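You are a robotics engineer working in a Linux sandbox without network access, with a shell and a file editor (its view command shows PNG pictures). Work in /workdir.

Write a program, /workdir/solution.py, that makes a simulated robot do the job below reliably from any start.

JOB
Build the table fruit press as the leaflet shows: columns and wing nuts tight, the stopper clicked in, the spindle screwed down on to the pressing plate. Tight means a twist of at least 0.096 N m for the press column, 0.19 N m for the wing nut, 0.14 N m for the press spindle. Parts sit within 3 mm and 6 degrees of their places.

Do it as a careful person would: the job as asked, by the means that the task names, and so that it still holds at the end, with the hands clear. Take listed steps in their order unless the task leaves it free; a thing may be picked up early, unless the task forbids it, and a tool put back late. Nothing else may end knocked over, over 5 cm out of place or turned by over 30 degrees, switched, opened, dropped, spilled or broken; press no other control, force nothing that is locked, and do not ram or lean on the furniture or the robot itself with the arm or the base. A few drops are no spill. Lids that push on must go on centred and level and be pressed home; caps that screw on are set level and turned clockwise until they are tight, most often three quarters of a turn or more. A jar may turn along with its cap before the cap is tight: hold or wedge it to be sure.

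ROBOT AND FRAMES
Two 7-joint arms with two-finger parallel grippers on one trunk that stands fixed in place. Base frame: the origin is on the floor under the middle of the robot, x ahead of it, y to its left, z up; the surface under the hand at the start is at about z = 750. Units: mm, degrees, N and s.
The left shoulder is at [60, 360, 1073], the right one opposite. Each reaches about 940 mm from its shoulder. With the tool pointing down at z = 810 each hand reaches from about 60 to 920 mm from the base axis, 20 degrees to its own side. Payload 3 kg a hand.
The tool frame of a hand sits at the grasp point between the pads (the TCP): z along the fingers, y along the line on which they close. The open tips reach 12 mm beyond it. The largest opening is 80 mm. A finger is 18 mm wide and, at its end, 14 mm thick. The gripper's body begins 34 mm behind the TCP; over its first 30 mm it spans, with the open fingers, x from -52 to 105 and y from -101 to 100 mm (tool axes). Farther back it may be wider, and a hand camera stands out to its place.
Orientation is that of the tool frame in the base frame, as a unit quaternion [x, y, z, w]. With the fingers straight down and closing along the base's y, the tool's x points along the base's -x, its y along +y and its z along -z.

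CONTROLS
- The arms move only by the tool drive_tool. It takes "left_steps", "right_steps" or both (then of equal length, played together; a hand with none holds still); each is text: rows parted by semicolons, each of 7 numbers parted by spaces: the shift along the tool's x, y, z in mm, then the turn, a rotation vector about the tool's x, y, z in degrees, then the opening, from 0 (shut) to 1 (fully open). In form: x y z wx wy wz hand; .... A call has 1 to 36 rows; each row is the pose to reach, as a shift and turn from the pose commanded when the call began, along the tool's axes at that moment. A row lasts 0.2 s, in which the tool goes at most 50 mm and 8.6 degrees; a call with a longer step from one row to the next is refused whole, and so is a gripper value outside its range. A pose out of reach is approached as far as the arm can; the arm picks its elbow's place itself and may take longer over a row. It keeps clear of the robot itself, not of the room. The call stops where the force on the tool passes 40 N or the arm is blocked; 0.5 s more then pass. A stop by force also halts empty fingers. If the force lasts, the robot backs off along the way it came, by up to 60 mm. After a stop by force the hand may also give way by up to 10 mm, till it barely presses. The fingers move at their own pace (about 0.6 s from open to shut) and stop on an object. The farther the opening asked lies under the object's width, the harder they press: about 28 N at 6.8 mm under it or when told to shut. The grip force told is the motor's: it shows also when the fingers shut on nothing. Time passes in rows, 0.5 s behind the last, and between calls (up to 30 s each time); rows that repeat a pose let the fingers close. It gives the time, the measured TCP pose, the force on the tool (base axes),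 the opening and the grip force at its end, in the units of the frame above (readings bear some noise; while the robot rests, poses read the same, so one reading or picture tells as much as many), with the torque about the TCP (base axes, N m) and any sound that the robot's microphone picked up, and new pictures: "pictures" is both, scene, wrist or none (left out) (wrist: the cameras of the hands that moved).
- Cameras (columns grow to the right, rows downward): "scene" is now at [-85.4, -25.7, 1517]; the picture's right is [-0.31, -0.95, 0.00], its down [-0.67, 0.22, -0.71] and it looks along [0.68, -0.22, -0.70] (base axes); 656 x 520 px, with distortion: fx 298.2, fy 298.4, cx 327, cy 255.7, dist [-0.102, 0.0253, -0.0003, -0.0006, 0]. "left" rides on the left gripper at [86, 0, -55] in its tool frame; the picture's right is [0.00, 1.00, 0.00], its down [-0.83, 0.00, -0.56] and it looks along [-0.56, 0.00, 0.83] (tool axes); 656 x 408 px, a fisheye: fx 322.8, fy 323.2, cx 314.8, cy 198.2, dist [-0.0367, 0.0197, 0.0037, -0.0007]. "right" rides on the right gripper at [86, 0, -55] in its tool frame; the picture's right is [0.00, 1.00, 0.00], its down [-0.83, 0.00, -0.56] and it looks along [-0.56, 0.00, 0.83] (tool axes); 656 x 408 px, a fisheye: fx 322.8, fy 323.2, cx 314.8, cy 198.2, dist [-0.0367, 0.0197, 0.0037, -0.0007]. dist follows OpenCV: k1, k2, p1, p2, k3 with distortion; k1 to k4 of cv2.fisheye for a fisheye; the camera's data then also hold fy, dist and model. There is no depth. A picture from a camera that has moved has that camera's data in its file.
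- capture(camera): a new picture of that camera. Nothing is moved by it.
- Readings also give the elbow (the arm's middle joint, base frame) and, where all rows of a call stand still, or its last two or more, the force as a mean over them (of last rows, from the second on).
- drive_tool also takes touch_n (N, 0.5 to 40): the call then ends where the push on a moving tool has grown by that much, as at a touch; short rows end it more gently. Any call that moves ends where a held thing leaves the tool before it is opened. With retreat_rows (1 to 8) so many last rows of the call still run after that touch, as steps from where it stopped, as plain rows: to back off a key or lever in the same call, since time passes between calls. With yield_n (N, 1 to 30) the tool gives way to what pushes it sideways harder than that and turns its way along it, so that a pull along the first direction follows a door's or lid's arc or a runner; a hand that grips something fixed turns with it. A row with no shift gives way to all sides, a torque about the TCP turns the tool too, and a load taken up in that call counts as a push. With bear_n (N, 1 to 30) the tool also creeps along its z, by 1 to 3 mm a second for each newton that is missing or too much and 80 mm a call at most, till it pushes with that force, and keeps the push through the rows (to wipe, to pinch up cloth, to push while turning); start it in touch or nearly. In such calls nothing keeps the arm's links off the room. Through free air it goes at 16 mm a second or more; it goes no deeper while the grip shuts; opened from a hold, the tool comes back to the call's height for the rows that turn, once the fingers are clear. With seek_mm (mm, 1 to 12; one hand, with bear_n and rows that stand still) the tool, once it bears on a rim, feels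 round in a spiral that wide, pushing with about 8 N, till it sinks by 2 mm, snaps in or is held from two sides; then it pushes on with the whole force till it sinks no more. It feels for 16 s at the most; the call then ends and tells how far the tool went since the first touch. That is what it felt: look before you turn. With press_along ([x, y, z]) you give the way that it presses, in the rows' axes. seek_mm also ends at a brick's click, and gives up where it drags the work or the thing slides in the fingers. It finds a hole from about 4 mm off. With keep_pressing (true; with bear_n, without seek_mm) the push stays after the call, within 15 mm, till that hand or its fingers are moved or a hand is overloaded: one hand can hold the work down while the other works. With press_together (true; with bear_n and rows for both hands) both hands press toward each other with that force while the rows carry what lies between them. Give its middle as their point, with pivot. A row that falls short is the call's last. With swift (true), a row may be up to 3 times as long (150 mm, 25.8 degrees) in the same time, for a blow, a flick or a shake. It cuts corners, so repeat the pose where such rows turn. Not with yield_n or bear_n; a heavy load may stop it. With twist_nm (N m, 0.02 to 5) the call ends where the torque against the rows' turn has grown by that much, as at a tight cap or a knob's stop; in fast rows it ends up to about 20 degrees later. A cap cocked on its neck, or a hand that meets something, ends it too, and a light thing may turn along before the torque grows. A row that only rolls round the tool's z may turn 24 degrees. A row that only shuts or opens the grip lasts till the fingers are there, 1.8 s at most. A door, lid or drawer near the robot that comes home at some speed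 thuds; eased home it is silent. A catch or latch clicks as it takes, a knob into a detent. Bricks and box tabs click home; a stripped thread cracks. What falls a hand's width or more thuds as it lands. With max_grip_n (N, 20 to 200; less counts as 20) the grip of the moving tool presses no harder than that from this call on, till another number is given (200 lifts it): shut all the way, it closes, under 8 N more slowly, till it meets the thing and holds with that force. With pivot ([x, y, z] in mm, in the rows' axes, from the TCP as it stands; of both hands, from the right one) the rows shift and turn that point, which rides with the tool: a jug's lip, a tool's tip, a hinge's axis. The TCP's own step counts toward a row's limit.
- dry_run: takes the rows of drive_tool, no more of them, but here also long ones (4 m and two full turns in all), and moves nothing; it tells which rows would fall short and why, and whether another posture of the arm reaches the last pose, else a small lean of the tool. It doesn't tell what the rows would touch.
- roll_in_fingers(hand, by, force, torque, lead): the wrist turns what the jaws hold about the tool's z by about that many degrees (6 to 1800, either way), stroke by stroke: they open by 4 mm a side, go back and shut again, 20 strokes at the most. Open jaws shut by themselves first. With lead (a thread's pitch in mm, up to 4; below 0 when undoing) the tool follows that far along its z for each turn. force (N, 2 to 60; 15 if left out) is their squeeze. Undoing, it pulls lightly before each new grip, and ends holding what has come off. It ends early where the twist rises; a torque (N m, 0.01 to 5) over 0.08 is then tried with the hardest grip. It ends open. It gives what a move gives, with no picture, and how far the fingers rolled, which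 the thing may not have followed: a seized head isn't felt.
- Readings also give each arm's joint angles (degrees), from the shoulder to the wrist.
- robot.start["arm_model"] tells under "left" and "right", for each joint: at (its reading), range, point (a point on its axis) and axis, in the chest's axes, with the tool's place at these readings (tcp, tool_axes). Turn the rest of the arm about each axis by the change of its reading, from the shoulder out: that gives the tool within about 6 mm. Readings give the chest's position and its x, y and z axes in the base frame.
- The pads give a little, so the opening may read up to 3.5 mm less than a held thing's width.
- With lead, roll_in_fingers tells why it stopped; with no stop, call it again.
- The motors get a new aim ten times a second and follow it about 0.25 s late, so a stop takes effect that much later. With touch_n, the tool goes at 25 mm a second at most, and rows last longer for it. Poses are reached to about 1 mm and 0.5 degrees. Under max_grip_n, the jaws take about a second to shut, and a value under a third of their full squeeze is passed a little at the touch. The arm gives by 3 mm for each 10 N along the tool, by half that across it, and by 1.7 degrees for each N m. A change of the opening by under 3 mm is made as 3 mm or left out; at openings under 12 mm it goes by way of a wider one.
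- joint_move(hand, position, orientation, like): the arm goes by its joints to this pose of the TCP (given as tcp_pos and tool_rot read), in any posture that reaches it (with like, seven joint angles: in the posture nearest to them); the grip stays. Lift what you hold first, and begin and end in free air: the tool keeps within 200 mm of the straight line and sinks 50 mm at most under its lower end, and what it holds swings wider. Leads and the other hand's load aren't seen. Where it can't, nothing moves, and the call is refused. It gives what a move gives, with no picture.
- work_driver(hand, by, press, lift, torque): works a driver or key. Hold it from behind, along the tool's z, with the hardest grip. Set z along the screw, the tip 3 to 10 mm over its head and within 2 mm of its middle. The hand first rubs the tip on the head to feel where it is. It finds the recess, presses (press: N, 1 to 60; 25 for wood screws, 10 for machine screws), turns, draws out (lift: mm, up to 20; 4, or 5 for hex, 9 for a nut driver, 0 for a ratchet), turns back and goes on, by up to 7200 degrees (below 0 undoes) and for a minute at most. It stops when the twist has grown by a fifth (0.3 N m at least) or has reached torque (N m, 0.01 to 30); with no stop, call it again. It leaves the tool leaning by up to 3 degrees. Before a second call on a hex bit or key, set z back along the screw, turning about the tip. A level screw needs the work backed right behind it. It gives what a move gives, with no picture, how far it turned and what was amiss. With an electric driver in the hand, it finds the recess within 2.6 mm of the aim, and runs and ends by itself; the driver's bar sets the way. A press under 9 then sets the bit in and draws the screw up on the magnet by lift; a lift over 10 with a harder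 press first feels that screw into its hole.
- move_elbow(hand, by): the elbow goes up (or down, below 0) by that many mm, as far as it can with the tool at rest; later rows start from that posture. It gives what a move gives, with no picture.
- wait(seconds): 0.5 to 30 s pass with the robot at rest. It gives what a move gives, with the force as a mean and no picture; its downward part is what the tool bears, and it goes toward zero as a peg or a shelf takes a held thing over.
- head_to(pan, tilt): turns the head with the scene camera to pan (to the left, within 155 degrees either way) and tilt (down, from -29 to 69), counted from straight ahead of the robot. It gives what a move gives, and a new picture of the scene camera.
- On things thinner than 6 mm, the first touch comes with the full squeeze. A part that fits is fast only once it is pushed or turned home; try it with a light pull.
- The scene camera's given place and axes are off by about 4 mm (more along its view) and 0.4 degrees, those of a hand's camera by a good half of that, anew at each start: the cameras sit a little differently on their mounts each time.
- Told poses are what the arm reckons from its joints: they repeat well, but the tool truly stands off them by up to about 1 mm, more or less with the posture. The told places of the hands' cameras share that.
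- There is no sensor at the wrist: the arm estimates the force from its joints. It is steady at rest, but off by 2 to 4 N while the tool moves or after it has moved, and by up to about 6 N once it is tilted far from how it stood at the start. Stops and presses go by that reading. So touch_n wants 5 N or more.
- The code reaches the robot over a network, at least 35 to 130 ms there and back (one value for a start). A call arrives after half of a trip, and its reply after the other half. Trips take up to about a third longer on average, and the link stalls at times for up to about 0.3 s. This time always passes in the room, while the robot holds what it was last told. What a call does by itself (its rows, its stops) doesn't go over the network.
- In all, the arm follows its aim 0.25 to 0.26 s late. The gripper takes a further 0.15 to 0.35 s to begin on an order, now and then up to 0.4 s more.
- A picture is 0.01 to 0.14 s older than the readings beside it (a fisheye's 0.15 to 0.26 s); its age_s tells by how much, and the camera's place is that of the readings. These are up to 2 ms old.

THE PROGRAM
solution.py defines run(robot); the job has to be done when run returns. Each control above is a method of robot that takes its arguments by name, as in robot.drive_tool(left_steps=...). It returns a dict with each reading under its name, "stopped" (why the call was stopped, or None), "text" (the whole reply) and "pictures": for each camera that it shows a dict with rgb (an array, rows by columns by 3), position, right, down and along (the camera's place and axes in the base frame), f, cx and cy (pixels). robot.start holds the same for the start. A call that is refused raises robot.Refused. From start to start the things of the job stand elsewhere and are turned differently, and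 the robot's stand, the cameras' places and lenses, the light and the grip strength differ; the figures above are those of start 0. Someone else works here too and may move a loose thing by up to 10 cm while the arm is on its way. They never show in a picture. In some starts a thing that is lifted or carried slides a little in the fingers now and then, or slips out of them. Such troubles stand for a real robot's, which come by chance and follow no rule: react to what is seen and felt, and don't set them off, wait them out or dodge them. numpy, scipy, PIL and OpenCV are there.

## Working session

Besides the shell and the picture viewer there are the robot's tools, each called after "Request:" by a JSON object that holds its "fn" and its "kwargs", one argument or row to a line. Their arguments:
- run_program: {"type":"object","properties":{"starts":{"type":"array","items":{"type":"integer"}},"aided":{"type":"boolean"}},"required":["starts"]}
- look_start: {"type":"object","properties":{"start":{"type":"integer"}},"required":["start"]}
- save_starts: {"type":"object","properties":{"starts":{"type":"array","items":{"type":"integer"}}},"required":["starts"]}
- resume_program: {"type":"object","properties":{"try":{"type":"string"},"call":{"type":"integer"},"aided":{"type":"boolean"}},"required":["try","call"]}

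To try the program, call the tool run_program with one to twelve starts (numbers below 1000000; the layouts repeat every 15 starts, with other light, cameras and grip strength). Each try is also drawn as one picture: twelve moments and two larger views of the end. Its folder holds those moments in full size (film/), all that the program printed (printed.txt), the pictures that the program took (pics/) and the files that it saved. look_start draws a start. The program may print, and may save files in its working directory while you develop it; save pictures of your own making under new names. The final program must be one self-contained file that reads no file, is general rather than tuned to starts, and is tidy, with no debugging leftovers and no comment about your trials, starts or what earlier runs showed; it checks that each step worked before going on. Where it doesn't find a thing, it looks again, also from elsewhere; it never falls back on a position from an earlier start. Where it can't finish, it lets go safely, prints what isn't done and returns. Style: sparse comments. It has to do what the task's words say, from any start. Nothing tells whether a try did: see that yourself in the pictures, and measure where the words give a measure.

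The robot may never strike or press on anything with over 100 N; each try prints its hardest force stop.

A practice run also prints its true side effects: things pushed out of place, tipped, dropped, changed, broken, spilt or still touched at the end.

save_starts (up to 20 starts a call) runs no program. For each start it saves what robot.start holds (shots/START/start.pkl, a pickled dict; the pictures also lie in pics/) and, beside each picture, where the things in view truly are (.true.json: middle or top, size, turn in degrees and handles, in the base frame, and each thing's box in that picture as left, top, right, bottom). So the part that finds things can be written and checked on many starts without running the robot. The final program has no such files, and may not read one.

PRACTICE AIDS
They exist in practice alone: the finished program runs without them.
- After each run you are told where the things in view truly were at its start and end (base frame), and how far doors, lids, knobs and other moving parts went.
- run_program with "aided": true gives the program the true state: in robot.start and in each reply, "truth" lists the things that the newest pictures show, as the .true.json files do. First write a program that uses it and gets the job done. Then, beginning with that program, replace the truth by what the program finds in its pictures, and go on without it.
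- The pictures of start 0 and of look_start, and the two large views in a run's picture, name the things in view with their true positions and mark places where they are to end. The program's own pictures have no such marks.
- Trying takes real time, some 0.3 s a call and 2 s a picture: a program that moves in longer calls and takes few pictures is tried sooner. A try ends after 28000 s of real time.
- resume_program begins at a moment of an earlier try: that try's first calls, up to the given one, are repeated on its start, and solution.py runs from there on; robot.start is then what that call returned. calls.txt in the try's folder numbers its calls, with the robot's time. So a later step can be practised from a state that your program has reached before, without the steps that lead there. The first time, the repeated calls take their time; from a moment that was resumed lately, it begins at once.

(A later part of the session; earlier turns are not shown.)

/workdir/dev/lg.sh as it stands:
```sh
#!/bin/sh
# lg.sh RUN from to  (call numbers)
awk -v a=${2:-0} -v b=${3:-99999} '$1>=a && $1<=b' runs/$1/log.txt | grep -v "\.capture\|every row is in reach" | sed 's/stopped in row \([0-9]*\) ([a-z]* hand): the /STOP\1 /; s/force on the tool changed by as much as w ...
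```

```bash
cd /workdir; for s in 15 22 26 28; do echo == $s; sh dev/lg.sh 014_start$s | grep -i "spindle\|agreement\|PRINT\|LEG\|< enter" | awk '/SPINDLE|spindle/{f=1} /mount slat/{f=0} f' | awk '/take_stock/ && !/SPINDLE/{next} {print}' | grep -v "^[ 0-9.]*> " | cut -c1-150 | head -${N:-28}; done
```

```text
== 15
 52 46.7 EV8 take_stock SPINDLE 0.34 [544.2 -596.3 767.1] t86.0 y-131 
 55 80.7 LEG right c0.4 [614.9 -400.3 858.4] L0 Y45 -> seat[630 -315.5 898.4] L0 Y45 grip[0 0 97] w15.7 short0
 58 83.6 agreement 0.35
 62 88.0 EV13 imprint COLUMN 66.00 [614.9 -400.6 761.4] t0.6 y45 d[0 0 0] r[0 0 0] | est-true [0.2 0 -1.1] tilt 0
 70 96.1 < enter True left -0.0
 92 148.5 LEG right c0.2 [679.9 -400.1 858.4] L0 Y60 -> seat[629.1 -105.6 898.4] L0 Y75 grip[0 0 97] w15.7 short0
 95 151.3 agreement 0.41
 99 155.6 EV19 imprint COLUMN 77.00 [680 -400.3 761.4] t0.5 y60 d[0 0 0] r[0 0 0] | est-true [0.4 0 -1.1] tilt 0
 107 165.1 < enter True left -0.1
 153 275.8 LEG right c0.2 [791.2 -420.6 848.4] L0 Y33 -> seat[630 -211.3 872.4] L0 Y60 grip[0 0 87] w27.8 short0
 156 279.4 agreement 0.53
 160 283.8 EV27 imprint PLATE 188.00 [792 -420.6 761.4] t0.1 y30 d[0 0 0] r[0 0 0] | est-true [0 0.3 -0.3] tilt 0
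 168 293.7 < enter True left -0.3
 172 296.6 LEG right c0.2 [779.3 -209.8 787.4] L0 Y90 -> seat[630 -211.3 910.4] L0 Y90 grip[0 0 16] w30.0 short0
 175 300.2 agreement 0.41
 179 304.7 EV33 imprint BAR 138.00 [780.9 -210.6 771.4] t1.2 y0 d[0 0 0] r[0 0 0] | est-true [-0.1 -0.3 -0.6] tilt 0
 187 314.4 < enter True left 1.0
 197 323.4 LEG right c0.2 [705.5 -578.7 775.1] L0 Y90 -> seat[630.6 -316.5 932.8] L0 Y45 grip[0 0 13.7] w16.1 short0
 200 327.5 agreement 0.39
 204 331.9 EV40 imprint NUT 66.00 [705.7 -578.5 761.4] t0.1 y-90 d[0 0 0] r[0 0 0] 
 212 340.7 < enter True left 0.1
 221 360.8 PRINT nut: the hand was stopped while it turned
 276 465.2 EV46 find SPINDLE 0.39 [544.5 -596.5 772.8] t90.7 y-131 
 277 465.2 LEG right c8.8 R [510.1 -566.6 778.9] L31 Y-41 -> stand[617.7 -521.4 807.8] L60 Y-68 grip[0.9 6.5 45.4] w11.5 short4
 280 469.4 EV47 fit:pick SPINDLE 0.00 [544.4 -596.6 772.8] t90.7 y-131 d[-0.1 -0.1 0 ] r[0 0 0] 
 280 469.4 agreement 0.17
 286 475.8 EV48 imprint SPINDLE 58.00 [544.4 -596.6 772.8] t90.7 y-131 d[0 0 0] r[0 0 0] 
 289 478.0 EV49 lifted SPINDLE 0.00 [544 -596.4 796 ] t90.7 y-131 d[0 0 0] r[0 0 0] 
== 22
 52 42.6 EV8 take_stock SPINDLE 0.35 [816.1 -334.6 767.9] t86.9 y-173 
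 61 82.8 LEG right c10.6 [719.5 -272.5 777.4] L19 Y-80 -> spot[498.5 -555.5 765.3] L19 Y30 grip[0 6.9 31 ] w17.5 short4
 64 92.1 agreement 0.38
 70 98.3 EV14 imprint STOPPER 64.00 [725.7 -302.4 768.3] t86.0 y-170 d[0 0 0] r[0 0 0] | est-true [0.4 -0.5 -0.3] tilt 85
 78 107.6 < enter True left -0.2
 87 114.7 LEG right c4.6 [494.9 -557.2 766.8] L41 Y30 -> seat[566.6 -60.2 813.8] L45 Y0 grip[0 8.1 34 ] w17.5 short6
 90 118.0 agreement 0.14
 96 124.1 EV19 imprint STOPPER 31.00 [524.4 -541.2 756.3] t86.0 y-60 d[0 0 0] r[0 0 0] | est-true [-1.2 -0.6 -0.3] tilt 86
 109 138.2 < enter True left 1.9
 128 158.3 LEG right c22.0 R [466.9 -404.8 763.5] L5 Y20 -> spot[504.5 -339.7 775.5] L5 Y-8 grip[-0.3 7.4 9.5] w38.4 short6
 131 166.1 agreement 0.26
 137 172.2 EV29 imprint NUT 59.00 [477.9 -400.3 762.3] t122.5 y-62 d[0 0 0] r[0 0 0] 
 145 179.6 < enter True left -0.2
 156 196.0 LEG left c14.5 R [502.7 -339 776.9] L49 Y-179 -> spot[499.7 -335.1 778.1] L51 Y-30 grip[0 10.4 10.2] w38.4 short9
 159 201.6 agreement 0.28
 165 208.2 EV34 imprint NUT 77.00 [516.8 -339 774 ] t124.0 y-90 d[0 0 0] r[0 0 0] 
 173 216.6 < enter True left 0.7
 184 229.3 LEG right c0.1 [502.3 -337.4 774.9] L0 Y60 -> seat[630.1 -164.8 932.6] L0 Y60 grip[0 0 13.7] w16.1 short0
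 190 236.2 EV38 find SPINDLE 0.36 [815.3 -335.5 767.3] t86.3 y-173 
 191 236.2 LEG right c10.9 R [810.7 -289.5 781.1] L49 Y96 -> stand[607.4 -372.3 809.2] L38 Y46 grip[2.7 10.5 47 ] w11.5 short9
 194 243.2 EV39 fit:pick SPINDLE 0.00 [814.8 -335.8 767.3] t86.3 y-174 d[-0.5 -0.4 0 ] r[0 0 -0.5] 
 194 243.2 agreement 0.09
 194 243.2 PRINT spindle: it is no longer where it was
 202 250.8 EV40 find SPINDLE 0.32 [817.3 -335.4 768.8] t87.7 y-172 
 203 250.8 LEG right c11.8 R [811.6 -289.4 781.4] L50 Y97 -> stand[607.2 -372.2 808.9] L38 Y45 grip[2.9 10.4 46.7] w11.5 short9
 206 265.1 EV41 fit:pick SPINDLE 0.00 [817.4 -335.2 768.8] t87.7 y-172 d[0.1 0.1 0 ] r[0 0 0.1] 
 206 265.1 agreement 0.04
 210 269.1 EV42 imprint SPINDLE 58.00 [817.8 -335.2 768.8] t87.7 y-172 d[0 0 0] r[0 0 0] 
== 26
 52 42.3 EV8 take_stock SPINDLE 0.24 [860.5 -429.2 762.4] t81.7 y-102 
 60 81.5 EV9 find SPINDLE 0.37 [860.2 -427.4 762.5] t81.6 y-100 
 67 116.6 LEG right c10.2 R [584.1 -547.4 764.3] L11 Y48 -> spot[514 -596.6 764.2] L11 Y-150 grip[0 6.9 14.1] w15.4 short4
 70 123.9 agreement 0.45
 76 130.4 EV15 imprint STOPPER 56.00 [575.1 -557.5 756.4] t86.0 y138 d[0 0 0] r[0 0 0] | est-true [0.9 0.8 -0.2] tilt 85
 84 140.1 < enter True left -0.1
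 94 149.1 LEG right c4.4 [499 -605.9 766.9] L41 Y31 -> seat[567.7 -109.4 813.9] L45 Y0 grip[0 8.1 34 ] w17.5 short6
 97 152.3 agreement 0.14
 103 158.4 EV20 imprint STOPPER 41.00 [528 -589.4 756.4] t86.0 y-59 d[0 0 0] r[0 0 0] | est-true [0.5 -0.1 -0.2] tilt 86
 121 177.2 < enter True left 0.1
 138 194.3 LEG right c21.4 R [520.7 -543.2 763 ] L3 Y110 -> spot[506.2 -601.2 763 ] L3 Y22 grip[0 7.4 9.3] w38.4 short6
 141 204.5 agreement 0.32
 147 210.9 EV30 imprint NUT 63.00 [515.1 -532.3 762.1] t124.0 y28 d[0 0 0] r[0 0 0] 
 155 218.2 < enter True left -0.2
 164 225.0 LEG right c14.0 R [504.6 -602.1 765.3] L41 Y-148 -> spot[500.7 -604.3 765.8] L59 Y30 grip[0 10.4 9.9] w38.4 short9
 167 237.0 agreement 0.27
 173 242.8 EV35 imprint NUT 71.00 [516.3 -594.4 762.1] t124.0 y-58 d[0 0 0] r[0 0 0] 
 181 251.5 < enter True left -0.2
 190 259.4 LEG right c0.2 [505.5 -601.8 763 ] L0 Y-60 -> seat[631.1 -214.3 932.8] L0 Y60 grip[0 0 13.7] w16.1 short0
 196 265.8 EV39 find SPINDLE 0.36 [860.9 -428.2 767.1] t86.0 y-100 
 197 265.8 LEG right c12.5 R [817.4 -420.6 775.1] L3 Y170 -> spot[687.9 -566.4 763.1] L3 Y-29 grip[-0.7 4.9 44.5] w11.5 short2
 200 271.8 EV40 fit:pick SPINDLE 0.00 [860.8 -428.3 767.1] t86.0 y-100 d[0 -0.2 0 ] r[0 0 -0.1] 
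 200 271.8 agreement 0.08
 200 271.8 PRINT spindle: it is no longer where it was
 208 278.6 EV41 find SPINDLE 0.43 [860.4 -429.4 769.8] t88.2 y-100 
 209 278.6 LEG right c12.5 R [817.1 -421.8 776.2] L2 Y170 -> spot[687.7 -566.2 764.1] L2 Y-29 grip[-0.7 4.9 44.1] w11.5 short2
 212 284.2 EV42 fit:pick SPINDLE 0.00 [859.7 -428.4 769.8] t88.2 y-100 d[-0.7 1 0 ] r[0 0 0.3] 
 212 284.2 agreement 0.21
== 28
 52 46.6 EV8 take_stock SPINDLE 0.34 [874 -134.3 767.6] t86.1 y-37 
 59 82.0 LEG left c5.1 [506.6 49.2 765.2] L50 Y-108 -> seat[608.3 -4.4 819 ] L37 Y-75 grip[0 5.8 38.7] w17.5 short4
 62 85.7 agreement 0.19
 66 90.0 EV14 imprint STOPPER 74.00 [524 83.1 756.8] t86.0 y-25 d[0 0 0] r[0 0 0] | est-true [-0.4 -1.1 0.1] tilt 87
 79 103.8 < enter True left -1.2
 95 117.1 LEG left c13.9 R [514.4 -280.6 765.2] L60 Y-171 -> spot[553.2 -286.1 780.4] L34 Y-37 grip[0.8 8.7 11 ] w38.4 short7.5
 98 134.4 agreement 0.18
 104 141.3 EV24 imprint NUT 75.00 [528.4 -277.8 765.2] t127.9 y-81 d[0 0 0] r[0 0 0] 
 112 150.2 < enter True left -0.7
 123 164.9 LEG right c0.4 [556.3 -286.7 775.5] L0 Y59 -> seat[681.2 -116.7 933.2] L0 Y59 grip[0 0 13.7] w16.1 short0
 129 172.9 EV28 find SPINDLE 0.38 [874.4 -134.4 767.6] t86.0 y-37 
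 130 172.9 LEG right c15.7 R [847.5 -169.8 777.6] L11 Y53 -> spot[803.8 -364.2 777.6] L11 Y90 grip[0.9 6.8 45.1] w11.5 short4
 133 177.9 EV29 fit:pick SPINDLE 0.00 [874.8 -134.6 767.6] t86.0 y-37 d[0.4 -0.2 0 ] r[0 0 0] 
 133 177.9 agreement 0.43
 139 184.4 EV30 imprint SPINDLE 113.00 [874.9 -134.6 767.6] t86.0 y-37 d[0 0 0] r[0 0 0] 
 142 186.6 EV31 lifted SPINDLE 0.00 [874.9 -134.5 790.7] t86.0 y-37 d[0 0 0] r[0 0 0] 
 145 190.5 EV32 see_load SPINDLE 0.30 [804.1 -320.2 778 ] t86.5 y0 d[0 -0.1 0.3] r[0.5 0 0 ] 
 147 192.9 < enter True left 0.2
 155 200.1 EV33 find SPINDLE 0.36 [805.4 -319.9 767.6] t86.0 y0 
 156 200.1 LEG right c12.3 R [805.2 -366.3 781.3] L56 Y-90 -> stand[669.7 -324.4 810 ] L30 Y112 grip[1.5 10.4 47.2] w11.5 short9
 159 204.8 EV34 fit:pick SPINDLE 0.00 [805.5 -319.9 767.6] t86.0 y0 d[0.1 0 0 ] r[0 0 0] 
 159 204.8 agreement 0.08
 159 204.8 PRINT spindle: it is no longer where it was
 167 213.0 EV35 find SPINDLE 0.38 [805.2 -320 767.6] t86.0 y0 
 168 213.0 LEG right c11.6 R [805 -366.4 779.8] L56 Y-90 -> stand[669.2 -323 809.9] L30 Y113 grip[1.2 8.9 47.1] w11.5 short7.5
 171 218.2 EV36 fit:pick SPINDLE 0.00 [805.2 -320 767.6] t86.0 y0 d[0 0 0] r[0 0 -0] 
 171 218.2 agreement 0.14
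 175 222.5 EV37 imprint SPINDLE 53.00 [805.7 -320 767.6] t86.0 y0 d[0 0 0] r[0 0 0] 
```

```bash
cd /workdir && wc -l src/*.py
```

```text
  257 src/10_motion.py
  127 src/20_shapes.py
  318 src/30_vision.py
  226 src/35_world.py
  252 src/40_plan.py
  580 src/50_job.py
 1760 total
```

```bash
cd /workdir && cat src/10_motion.py src/20_shapes.py
```

```text
"""Builds the table fruit press in the order of its leaflet."""
import collections
import copy
import functools
import itertools

import cv2
import numpy as np
from scipy.ndimage import gaussian_filter1d
from scipy.spatial.transform import Rotation

X, Y, Z = np.eye(3)
DOWN = np.diag([-1.0, 1.0, -1.0])
norm = np.linalg.norm


class Trouble(Exception):
    """A step went wrong and may be tried again after a new look."""


class Dropped(Trouble):
    """The part left the fingers."""


# ---------------------------------------------------------------- geometry

def turn(axis, degrees):
    return Rotation.from_rotvec(np.multiply(axis, degrees), degrees=True).as_matrix()


def rotvec(matrix):
    return Rotation.from_matrix(matrix).as_rotvec(degrees=True)


def dot(a, b):
    return (a * b).sum(-1)


def unit(vectors):
    return vectors / np.maximum(norm(vectors, axis=-1, keepdims=True), 1e-9)


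def frame(at=(0, 0, 0), rot=np.eye(3)):
    pose = np.eye(4)
    pose[:3, :3], pose[:3, 3] = rot, at
    return pose


def inverse(pose):
    return frame(-pose[:3, :3].T @ pose[:3, 3], pose[:3, :3].T)


def carry(pose, points):
    """Points given in a pose's frame, or in that of each of many poses."""
    if pose.ndim > 2:
        return points @ pose[:, :3, :3].transpose(0, 2, 1) + pose[:, None, :3, 3]
    return np.asarray(points, float) @ pose[:3, :3].T + pose[:3, 3]


def nudge(change):
    return frame(change[:3], turn(change[3:], 1))


def spun(pose, axis, degrees, about=(0, 0, 0)):
    """A pose turned about a line that is given in its own frame."""
    return pose @ frame(about, turn(axis, degrees)) @ frame(np.negative(about))


def moved(pose, shift):
    return frame(pose[:3, 3] + shift, pose[:3, :3])


def at_height(pose, z):
    return moved(pose, (z - pose[2, 3]) * Z)


def heading(degrees):
    return turn(Z, degrees)[:, 0]


def bearing(vector):
    return np.degrees(np.arctan2(vector[1], vector[0]))


def wrap(degrees, period=360):
    return (degrees + period / 2) % period - period / 2


def between(a, b):
    """The shortest rotation from direction a to direction b, as a rotation vector."""
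    axis = np.cross(a, b)
    return axis * np.degrees(np.arctan2(norm(axis), np.dot(a, b))) / max(norm(axis), 1e-12)


def tilt(pose):
    return norm(between(pose[:3, 2], Z))


def downward(pose):
    return -pose[2, :3]


def upright(at, yaw):
    return frame(at, turn(Z, yaw) @ DOWN)


# ---------------------------------------------------------------- arms

class Arm:
    """One arm. Rows count from the commanded pose, so that pose is tracked as `aim`.

    `load` is the part in the fingers, `hold` its pose in the tool's frame, `lens` the camera's mounting error.
    `shunned` are tool poses that went wrong.
    """

    def __init__(self, robot, side):
        self.robot, self.side = robot, side
        model = robot.start['arm_model'][side]
        self.shoulder = np.add(model['point'][0], robot.start['chest position'])
        self.mid_roll = np.sign(model['axis'][6][2]) * np.mean(model['range'][6])
        self.home = upright((380, np.copysign(540, self.shoulder[1]), 1100), 0)
        self.load = self.hold = self.grasp = self.imprint = None
        self.lens, self.clicked, self.shunned = np.eye(4), False, []
        self.read(robot.start)
        self.aim, self.opening = self.pose, self.gap

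    def read(self, reply):
        side = self.side
        self.pose = frame(reply[side + '_tcp_pos'], Rotation.from_quat(reply[side + '_tool_rot']).as_matrix())
        self.gap = reply[side + '_finger_gap']
        self.swivel, self.twist = reply[side + '_joint angles'][2], reply[side + '_ft_torque'][2]
        self.stopped = reply['stopped'] or ''
        self.clicked |= any(sound in str(reply.get('heard')) for sound in ('snap', 'click'))

    def view(self):
        return View(self.robot.capture(camera=self.side)['pictures'][self.side], self.lens, self.gap)

    def posture(self, poses):
        """With the elbow up: the wrist's distance, its outward bend, its roll from the middle, and points in the arm."""
        x, y, z, at = np.moveaxis(poses[..., :3, :], -1, 0)
        hub = at - 207 * z - self.shoulder
        wrist = hub - 88 * unit(hub - dot(hub, z)[..., None] * z)
        far, out = norm(wrist, axis=-1), unit(wrist * [1, 1, 0])

        def sloping(angle):
            return out * np.cos(angle)[..., None] + Z * np.sin(angle)[..., None]

        slope = np.arcsin(wrist[..., 2] / far) - np.arccos(np.clip((far ** 2 + 393 ** 2 - 327 ** 2) / (786 * far), -1, 1))
        bend = np.degrees(np.arcsin(dot(z, sloping(slope + np.radians(78)))))
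        forearm = sloping(np.maximum(slope - np.radians(12), np.arctan2(z[..., 2], dot(z, out)) + np.radians(15)))
        roll = wrap(np.degrees(np.arctan2(-dot(forearm, y), -dot(forearm, x))) - self.mid_roll)
        points = np.stack([hub + 60 * z, hub, wrist, wrist - 110 * sloping(slope), wrist - 220 * sloping(slope)], -2)
        return far, bend, roll, points + self.shoulder

    def in_reach(self, pose):
        return moved(pose, 1.1 * max(0, self.posture(pose)[0] - 713) * unit((self.shoulder - pose[:3, 3]) * [1, 1, 0]))

    def split(self, pose):
        """Place, lean and yaw of a pose, the yaw wound as the wrist has to wind it."""
        lean = between(-Z, pose[:3, 2])
        yaw = bearing(-(turn(lean, 1).T @ pose[:3, 0]))
        wound = bearing(pose[:3, 3] - self.shoulder) + self.mid_roll + self.posture(pose)[2]
        return np.r_[pose[:3, 3], lean, wound + wrap(yaw - wound)]

    def steps(self, start, goals, step, degrees):
        poses, old = [], self.split(start)
        for goal in goals:
            new = self.split(goal)
            change = new - old
            count = max(1, int(np.ceil(max(norm(change[:3]) / step, norm(change[3:]) / degrees) - 1e-6)))
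            states = [old + change * k / count for k in range(1, count + 1)]
            poses += [frame(state[:3], turn(state[3:6], 1) @ turn(Z, state[6]) @ DOWN) for state in states]
            old = new
        return poses

    def rows(self, poses, openings):
        lines, spin = [], np.zeros(3)
        for pose, opening in zip(poses, openings):
            step = inverse(self.aim) @ pose
            short = rotvec(step[:3, :3])
            spin = min(short, short * (1 - 360 / max(norm(short), 1e-9)), key=lambda v: norm(v - spin))
            lines.append(' '.join('%.3f' % v for v in (*step[:3, 3], *spin, np.clip(opening / 80, 0, 1))))
        return {self.side + '_steps': ';'.join(lines)}

    def can_pass(self, goals):
        poses = self.steps(self.aim, goals, 150, 25)
        poses = poses if len(poses) <= 36 else self.steps(self.aim, goals, 300, 50)
        try:
            return 'fall short' not in self.robot.dry_run(**self.rows(poses, [self.opening] * len(poses)))['text']
        except self.robot.Refused:
            return True

    def check_load(self):
        if self.load and self.opening == 0 and ('left the tool' in self.stopped or self.gap < 0.4 * self.grasp.width):
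            raise Dropped('it left the fingers')

    def drive(self, poses, openings, **options):
        """Plays rows; tells whether the last one was reached."""
        if len(poses) > 36:
            return self.drive(poses[:30], openings[:30], **options) and self.drive(poses[30:], openings[30:], **options)
        self.read(self.robot.drive_tool(**self.rows(poses, openings), **options))
        self.opening = openings[-1]
        miss = inverse(poses[-1]) @ self.pose
        reached = not self.stopped and norm(miss[:3, 3]) < 4 and norm(rotvec(miss[:3, :3])) < 4
        if 'on the row' in self.stopped and 'touch_n' in options:
            start, way = self.aim[:3, 3], unit(poses[-1][:3, 3] - self.aim[:3, 3])
            self.aim = moved(self.aim, way * dot(self.pose[:3, 3] - start, way))
        else:
            self.aim = poses[-1] if reached else self.pose
        self.check_load()
        return reached

    def move(self, goal, step=20, rest=0, **options):
        poses = self.steps(self.aim, [goal], step, 8) + [goal] * rest
        return self.drive(poses, [self.opening] * len(poses), **options)

    def shift(self, by, **options):
        return self.move(moved(self.aim, by), **options)

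    def feel(self, by, newtons=6, step=4.5):
        """A guarded straight move; tells whether it touched."""
        return not self.shift(by, step=step, touch_n=newtons)

    def align(self, goal, point=(0, 0, 0)):
        """Goes to a pose, and on by what a point that rides with the tool then lacks."""
        self.move(goal, step=15)
        miss = carry(goal, point) - carry(self.pose, point)
        if norm(miss[:2]) > 0.8:
            self.shift(miss * [1, 1, 0])

    def fingers(self, opening):
        self.drive([self.aim] * 2, [opening] * 2)

    def bear(self, newtons, **options):
        along = [float(v) for v in self.aim[:3, :3].T @ -Z]
        still = self.rows([self.aim] * 4, [self.opening] * 4)
        self.read(self.robot.drive_tool(**still, bear_n=newtons, press_along=along, **options))
        self.aim = self.pose if self.stopped else at_height(self.aim, self.pose[2, 3] - 0.3 * newtons)
        self.check_load()

    def rolled(self, start, degrees, sink, rate):
        """Rows that turn about the tool's own axis, clockwise from above when it points down."""
        count = int(np.ceil(abs(degrees) / rate))
        return [start @ frame(Z * sink * k / count, turn(Z, degrees * k / count)) for k in range(1, count + 1)]

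    def raise_elbow(self):
        if abs(self.swivel) > 45 and self.pose[2, 2] < -0.98:
            self.read(self.robot.move_elbow(hand=self.side, by=300))
            self.aim = self.pose

    def unwind(self):
        """Goes home by the joints, into the posture of the start: the way out of a wound-up wrist."""
        self.move(self.in_reach(at_height(self.aim, max(self.aim[2, 3], 1080))), step=40)
        self.read(self.robot.joint_move(hand=self.side, position=self.home[:3, 3].tolist(), orientation=[0, 1, 0, 0],
                                        like=self.robot.start[self.side + '_joint angles']))
        self.aim = self.pose
        self.check_load()


# ---------------------------------------------------------------- shapes

def prism(outline, low, high, pose=np.eye(4), smooth=False, hollow=False, seen=True, hard=True):
    """A convex solid: its face planes and points along its edges.

    An edge point is a row of place, direction, two face normals, sharpness and length.
    """
    ring = np.c_[np.array(outline, float), np.zeros(len(outline))]
    sides = np.roll(ring, -1, 0) - ring
    normals = np.cross(sides, Z) / norm(sides, axis=1)[:, None]
    facing = -normals if hollow else normals
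    spacing = 3 if seen else 8
    rows = []

    def edge(start, way, one, two, sharp, bulge=False):
        count = max(1, round(norm(way) / spacing))
        for k in range(count):
            point, along = start + way * (k + 0.5) / count, way / norm(way)
            if bulge:
                point[:2] *= norm(start[:2]) / norm(point[:2])
                along = np.cross(Z, point) / norm(point[:2])
            rows.append([*point, *along, *one, *two, sharp, norm(way) / count])

    for k, corner in enumerate(ring):
        edge(corner + low * Z, sides[k], facing[k], -Z, True, smooth)
        edge(corner + high * Z, sides[k], facing[k], Z, True, smooth)
        if not hollow:
            edge(corner + low * Z, (high - low) * Z, facing[k - 1], facing[k], not smooth)
    edges = np.array(rows)
    edges[:, :12] = (edges[:, :12].reshape(-1, 3) @ pose[:3, :3].T).reshape(-1, 12)
    edges[:, :3] += pose[:3, 3]
    planes = np.r_[np.c_[normals, -(normals * ring).sum(1)], [[0, 0, -1, low], [0, 0, 1, -high]]]
    planes = planes[np.arange(18) % len(planes)] @ inverse(pose)
    return dict(edges=edges, planes=planes, seen=seen, hard=hard and not hollow)


def block(x0, x1, y0, y1, z0, z1, pose=np.eye(4), **how):
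    return prism([(x0, y0), (x1, y0), (x1, y1), (x0, y1)], z0, z1, pose, **how)


def rod(radius, low, high, x=0, y=0, rot=np.eye(3), z=0, **how):
    outline = [radius * heading(a)[:2] for a in np.arange(16) * 22.5]
    return prism(outline, low, high, frame((x, y, z), rot), smooth=True, **how)


def tube(inner, outer, low, high):
    """A ring: round edges for the eye, straight pieces for what it hides and blocks."""
    a, b = heading(-15)[:2], heading(15)[:2]
    corner = min(1.04 * inner, outer - 1.5)
    pieces = [prism([corner * a, outer * a, outer * b, corner * b], low, high, frame(rot=turn(Z, 30 * k)), seen=False)
              for k in range(12)]
    return [rod(outer, low, high, hard=False), rod(inner, low, high, hollow=True), *pieces]


class Shape:
    def __init__(self, *solids):
        hard = [solid for solid in solids if solid['hard']]
        self.edges = np.concatenate([solid['edges'] for solid in solids if solid['seen']] or [np.zeros((0, 14))])
        self.planes = np.array([solid['planes'] for solid in hard])
        self.pieces = [solid['edges'][:, :3] for solid in hard]
        self.points = np.concatenate(self.pieces)
        self.middle = (self.points.min(0) + self.points.max(0)) / 2
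        self.radius = norm(self.points - self.middle, axis=1).max()


class Thing:
    def __init__(self, shape, pose):
        self.shape, self.pose = shape, pose

    @property
    def middle(self):
        return carry(self.pose, self.shape.middle)


# Sizes are those of the kit. Parts have their origin at the foot, with z up as they are mounted.
SIDEWAYS = turn(X, 90)
POCKETS = [frame(50 * heading(36 * k), turn(Z, 36 * k)) for k in range(10)]
SLOTS = [frame((x, 188 + 46 * k, 4)) for k in range(5) for x in (-78, -22)]
WING = [(7, 1.5), (19.4, 13), (18.7, 20.4), (12, 20.2), (7, 9)]

BASE = Shape(
    *tube(82, 85, 18, 40), *tube(42, 59.6, 24, 40), rod(82, 18, 24, seen=False),
    *[block(-4.6, 4.6, -11.6, 11.6, 24, 40, pocket, hollow=True) for pocket in POCKETS],
    *[block(-69.7, 69.7, y - 13.5, y + 13.5, 0, 17.6) for y in (-105, 105)],
    *[block(-15.4, 15.4, y - 18.5, y + 18.5, 17.6, 35.4) for y in (-102.6, 102.6)],
    *[rod(3.8, 35.4, 49.5, 0, y) for y in (-105, 105)],
    rod(10, 23, 24.5, -71), rod(5.3, 24, 24.5, -71, hollow=True))
BOARD = Shape(
    block(-140, 190, -410, 410, -12, 0),
    block(-102, -78, -202, -178, 0, 12.3), rod(5, 0, 12.3, -90, -190, hollow=True),
    block(-33.3, 3.3, -323.3, -286.7, 0, 26), rod(6.2, 0, 26, -15, -305, hollow=True),
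    *[rod(3.5, 0, 8, x, y) for x, y in ((-90, -270), (-90, -340), (-15, -190), (50, -190))],
    *[block(135, 165, y - 5, y + 5, 0, 10) for y in (-50, 50)],
    *[block(x - 6, x + 6, y - 14.7, y + 14.7, 0, 8.7) for x in (-77, 77) for y in (-105, 105)],
    *[block(-49.5, 49.5, y - 6, y + 6, 0, 8.7) for y in (-127, 127)],
    block(-89.6, -10.4, 170, 390, 0, 17.5),
    *[block(-4.8, 4.8, -12, 12, 0, 13.5, slot, hollow=True) for slot in SLOTS])
LABEL = Shape(block(-133, -111, -55, 55, 0, 0.3))
TABLE = Shape(block(0, 825, -618, 618, -5, 0))
LEAFLET = Shape(block(0, 4, -210, 210, 3, 301, frame(rot=turn(Y, 29))))

STOPPER = Shape(rod(4.7, 0, 7), rod(7.7, 7, 25), rod(9, 25, 37), rod(7.6, 38.3, 38.4))
COLUMN = Shape(rod(8, 0, 97), rod(4, 97, 127))
SLAT = Shape(block(-4.3, 4.3, -11.5, 11.5, 0, 84.5))
HOOP = Shape(rod(58.2, 0, 18.8, hard=False), rod(46.4, 16, 18.8, hollow=True), *tube(46.4, 60, 0, 18.8)[2:],
             block(58.2, 77, -6.6, 6.6, 0, 19), block(-77, -58.2, -6.6, 6.6, 0, 19))
PLATE = Shape(rod(40.5, 0, 12), rod(14, 12, 98.5))
BAR = Shape(block(-15, 15, -120, 120, 0, 18), rod(13, 18, 22), rod(6.5, 0, 22, hollow=True),
            *[rod(4.5, 0, 18, 0, y, hollow=True) for y in (-105, 105)])
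NUT = Shape(rod(8.3, 0, 10.1), rod(4, 0, 10.1, hollow=True),
            *[prism(WING, -1.75, 1.75, frame(rot=turn(Z, a) @ SIDEWAYS)) for a in (0, 180)])
SPINDLE = Shape(rod(5, 0, 60), rod(10, 60, 78), rod(8.5, 79.4, 79.5), rod(4.8, -41, 41, rot=turn(Y, 90), z=71.7))

FINGER = Shape(block(-9, 9, 0, 14, -7, 12, seen=False),
               prism([(0, -7), (14, -7), (26, -25), (26, -34), (8, -34)][::-1], -10, 10,
                     frame(rot=np.array([Y, Z, X]).T), seen=False))
PAD = Shape(block(-8.7, 8.7, 0, 9.3, -6.3, 8.8), block(8.6, 8.7, 9.3, 14.2, -6, 9))
PAD.edges = PAD.edges[(PAD.edges[:, 1] > 2) & ((PAD.edges[:, 1] < 9) | (PAD.edges[:, 0] > 8.65) & (PAD.edges[:, 5] > 0.9))]
PALM = Shape(block(-22, 22, -102, 102, -100, -33, seen=False), block(-54, -22, -20, 20, -86, -43, seen=False))
CAMERA = Shape(block(70, 110, -17, 17, -84, -45, seen=False), block(22, 70, -15, 15, -100, -72, seen=False))
LENS = frame((86, 0, -55), np.array([[0, -0.8265, -0.563], [1, 0, 0], [0, -0.563, 0.8265]]))


def fingers(gap):
    return [frame(gap / 2 * y, np.array([X, y, Z])) for y in (Y, -Y)]
```

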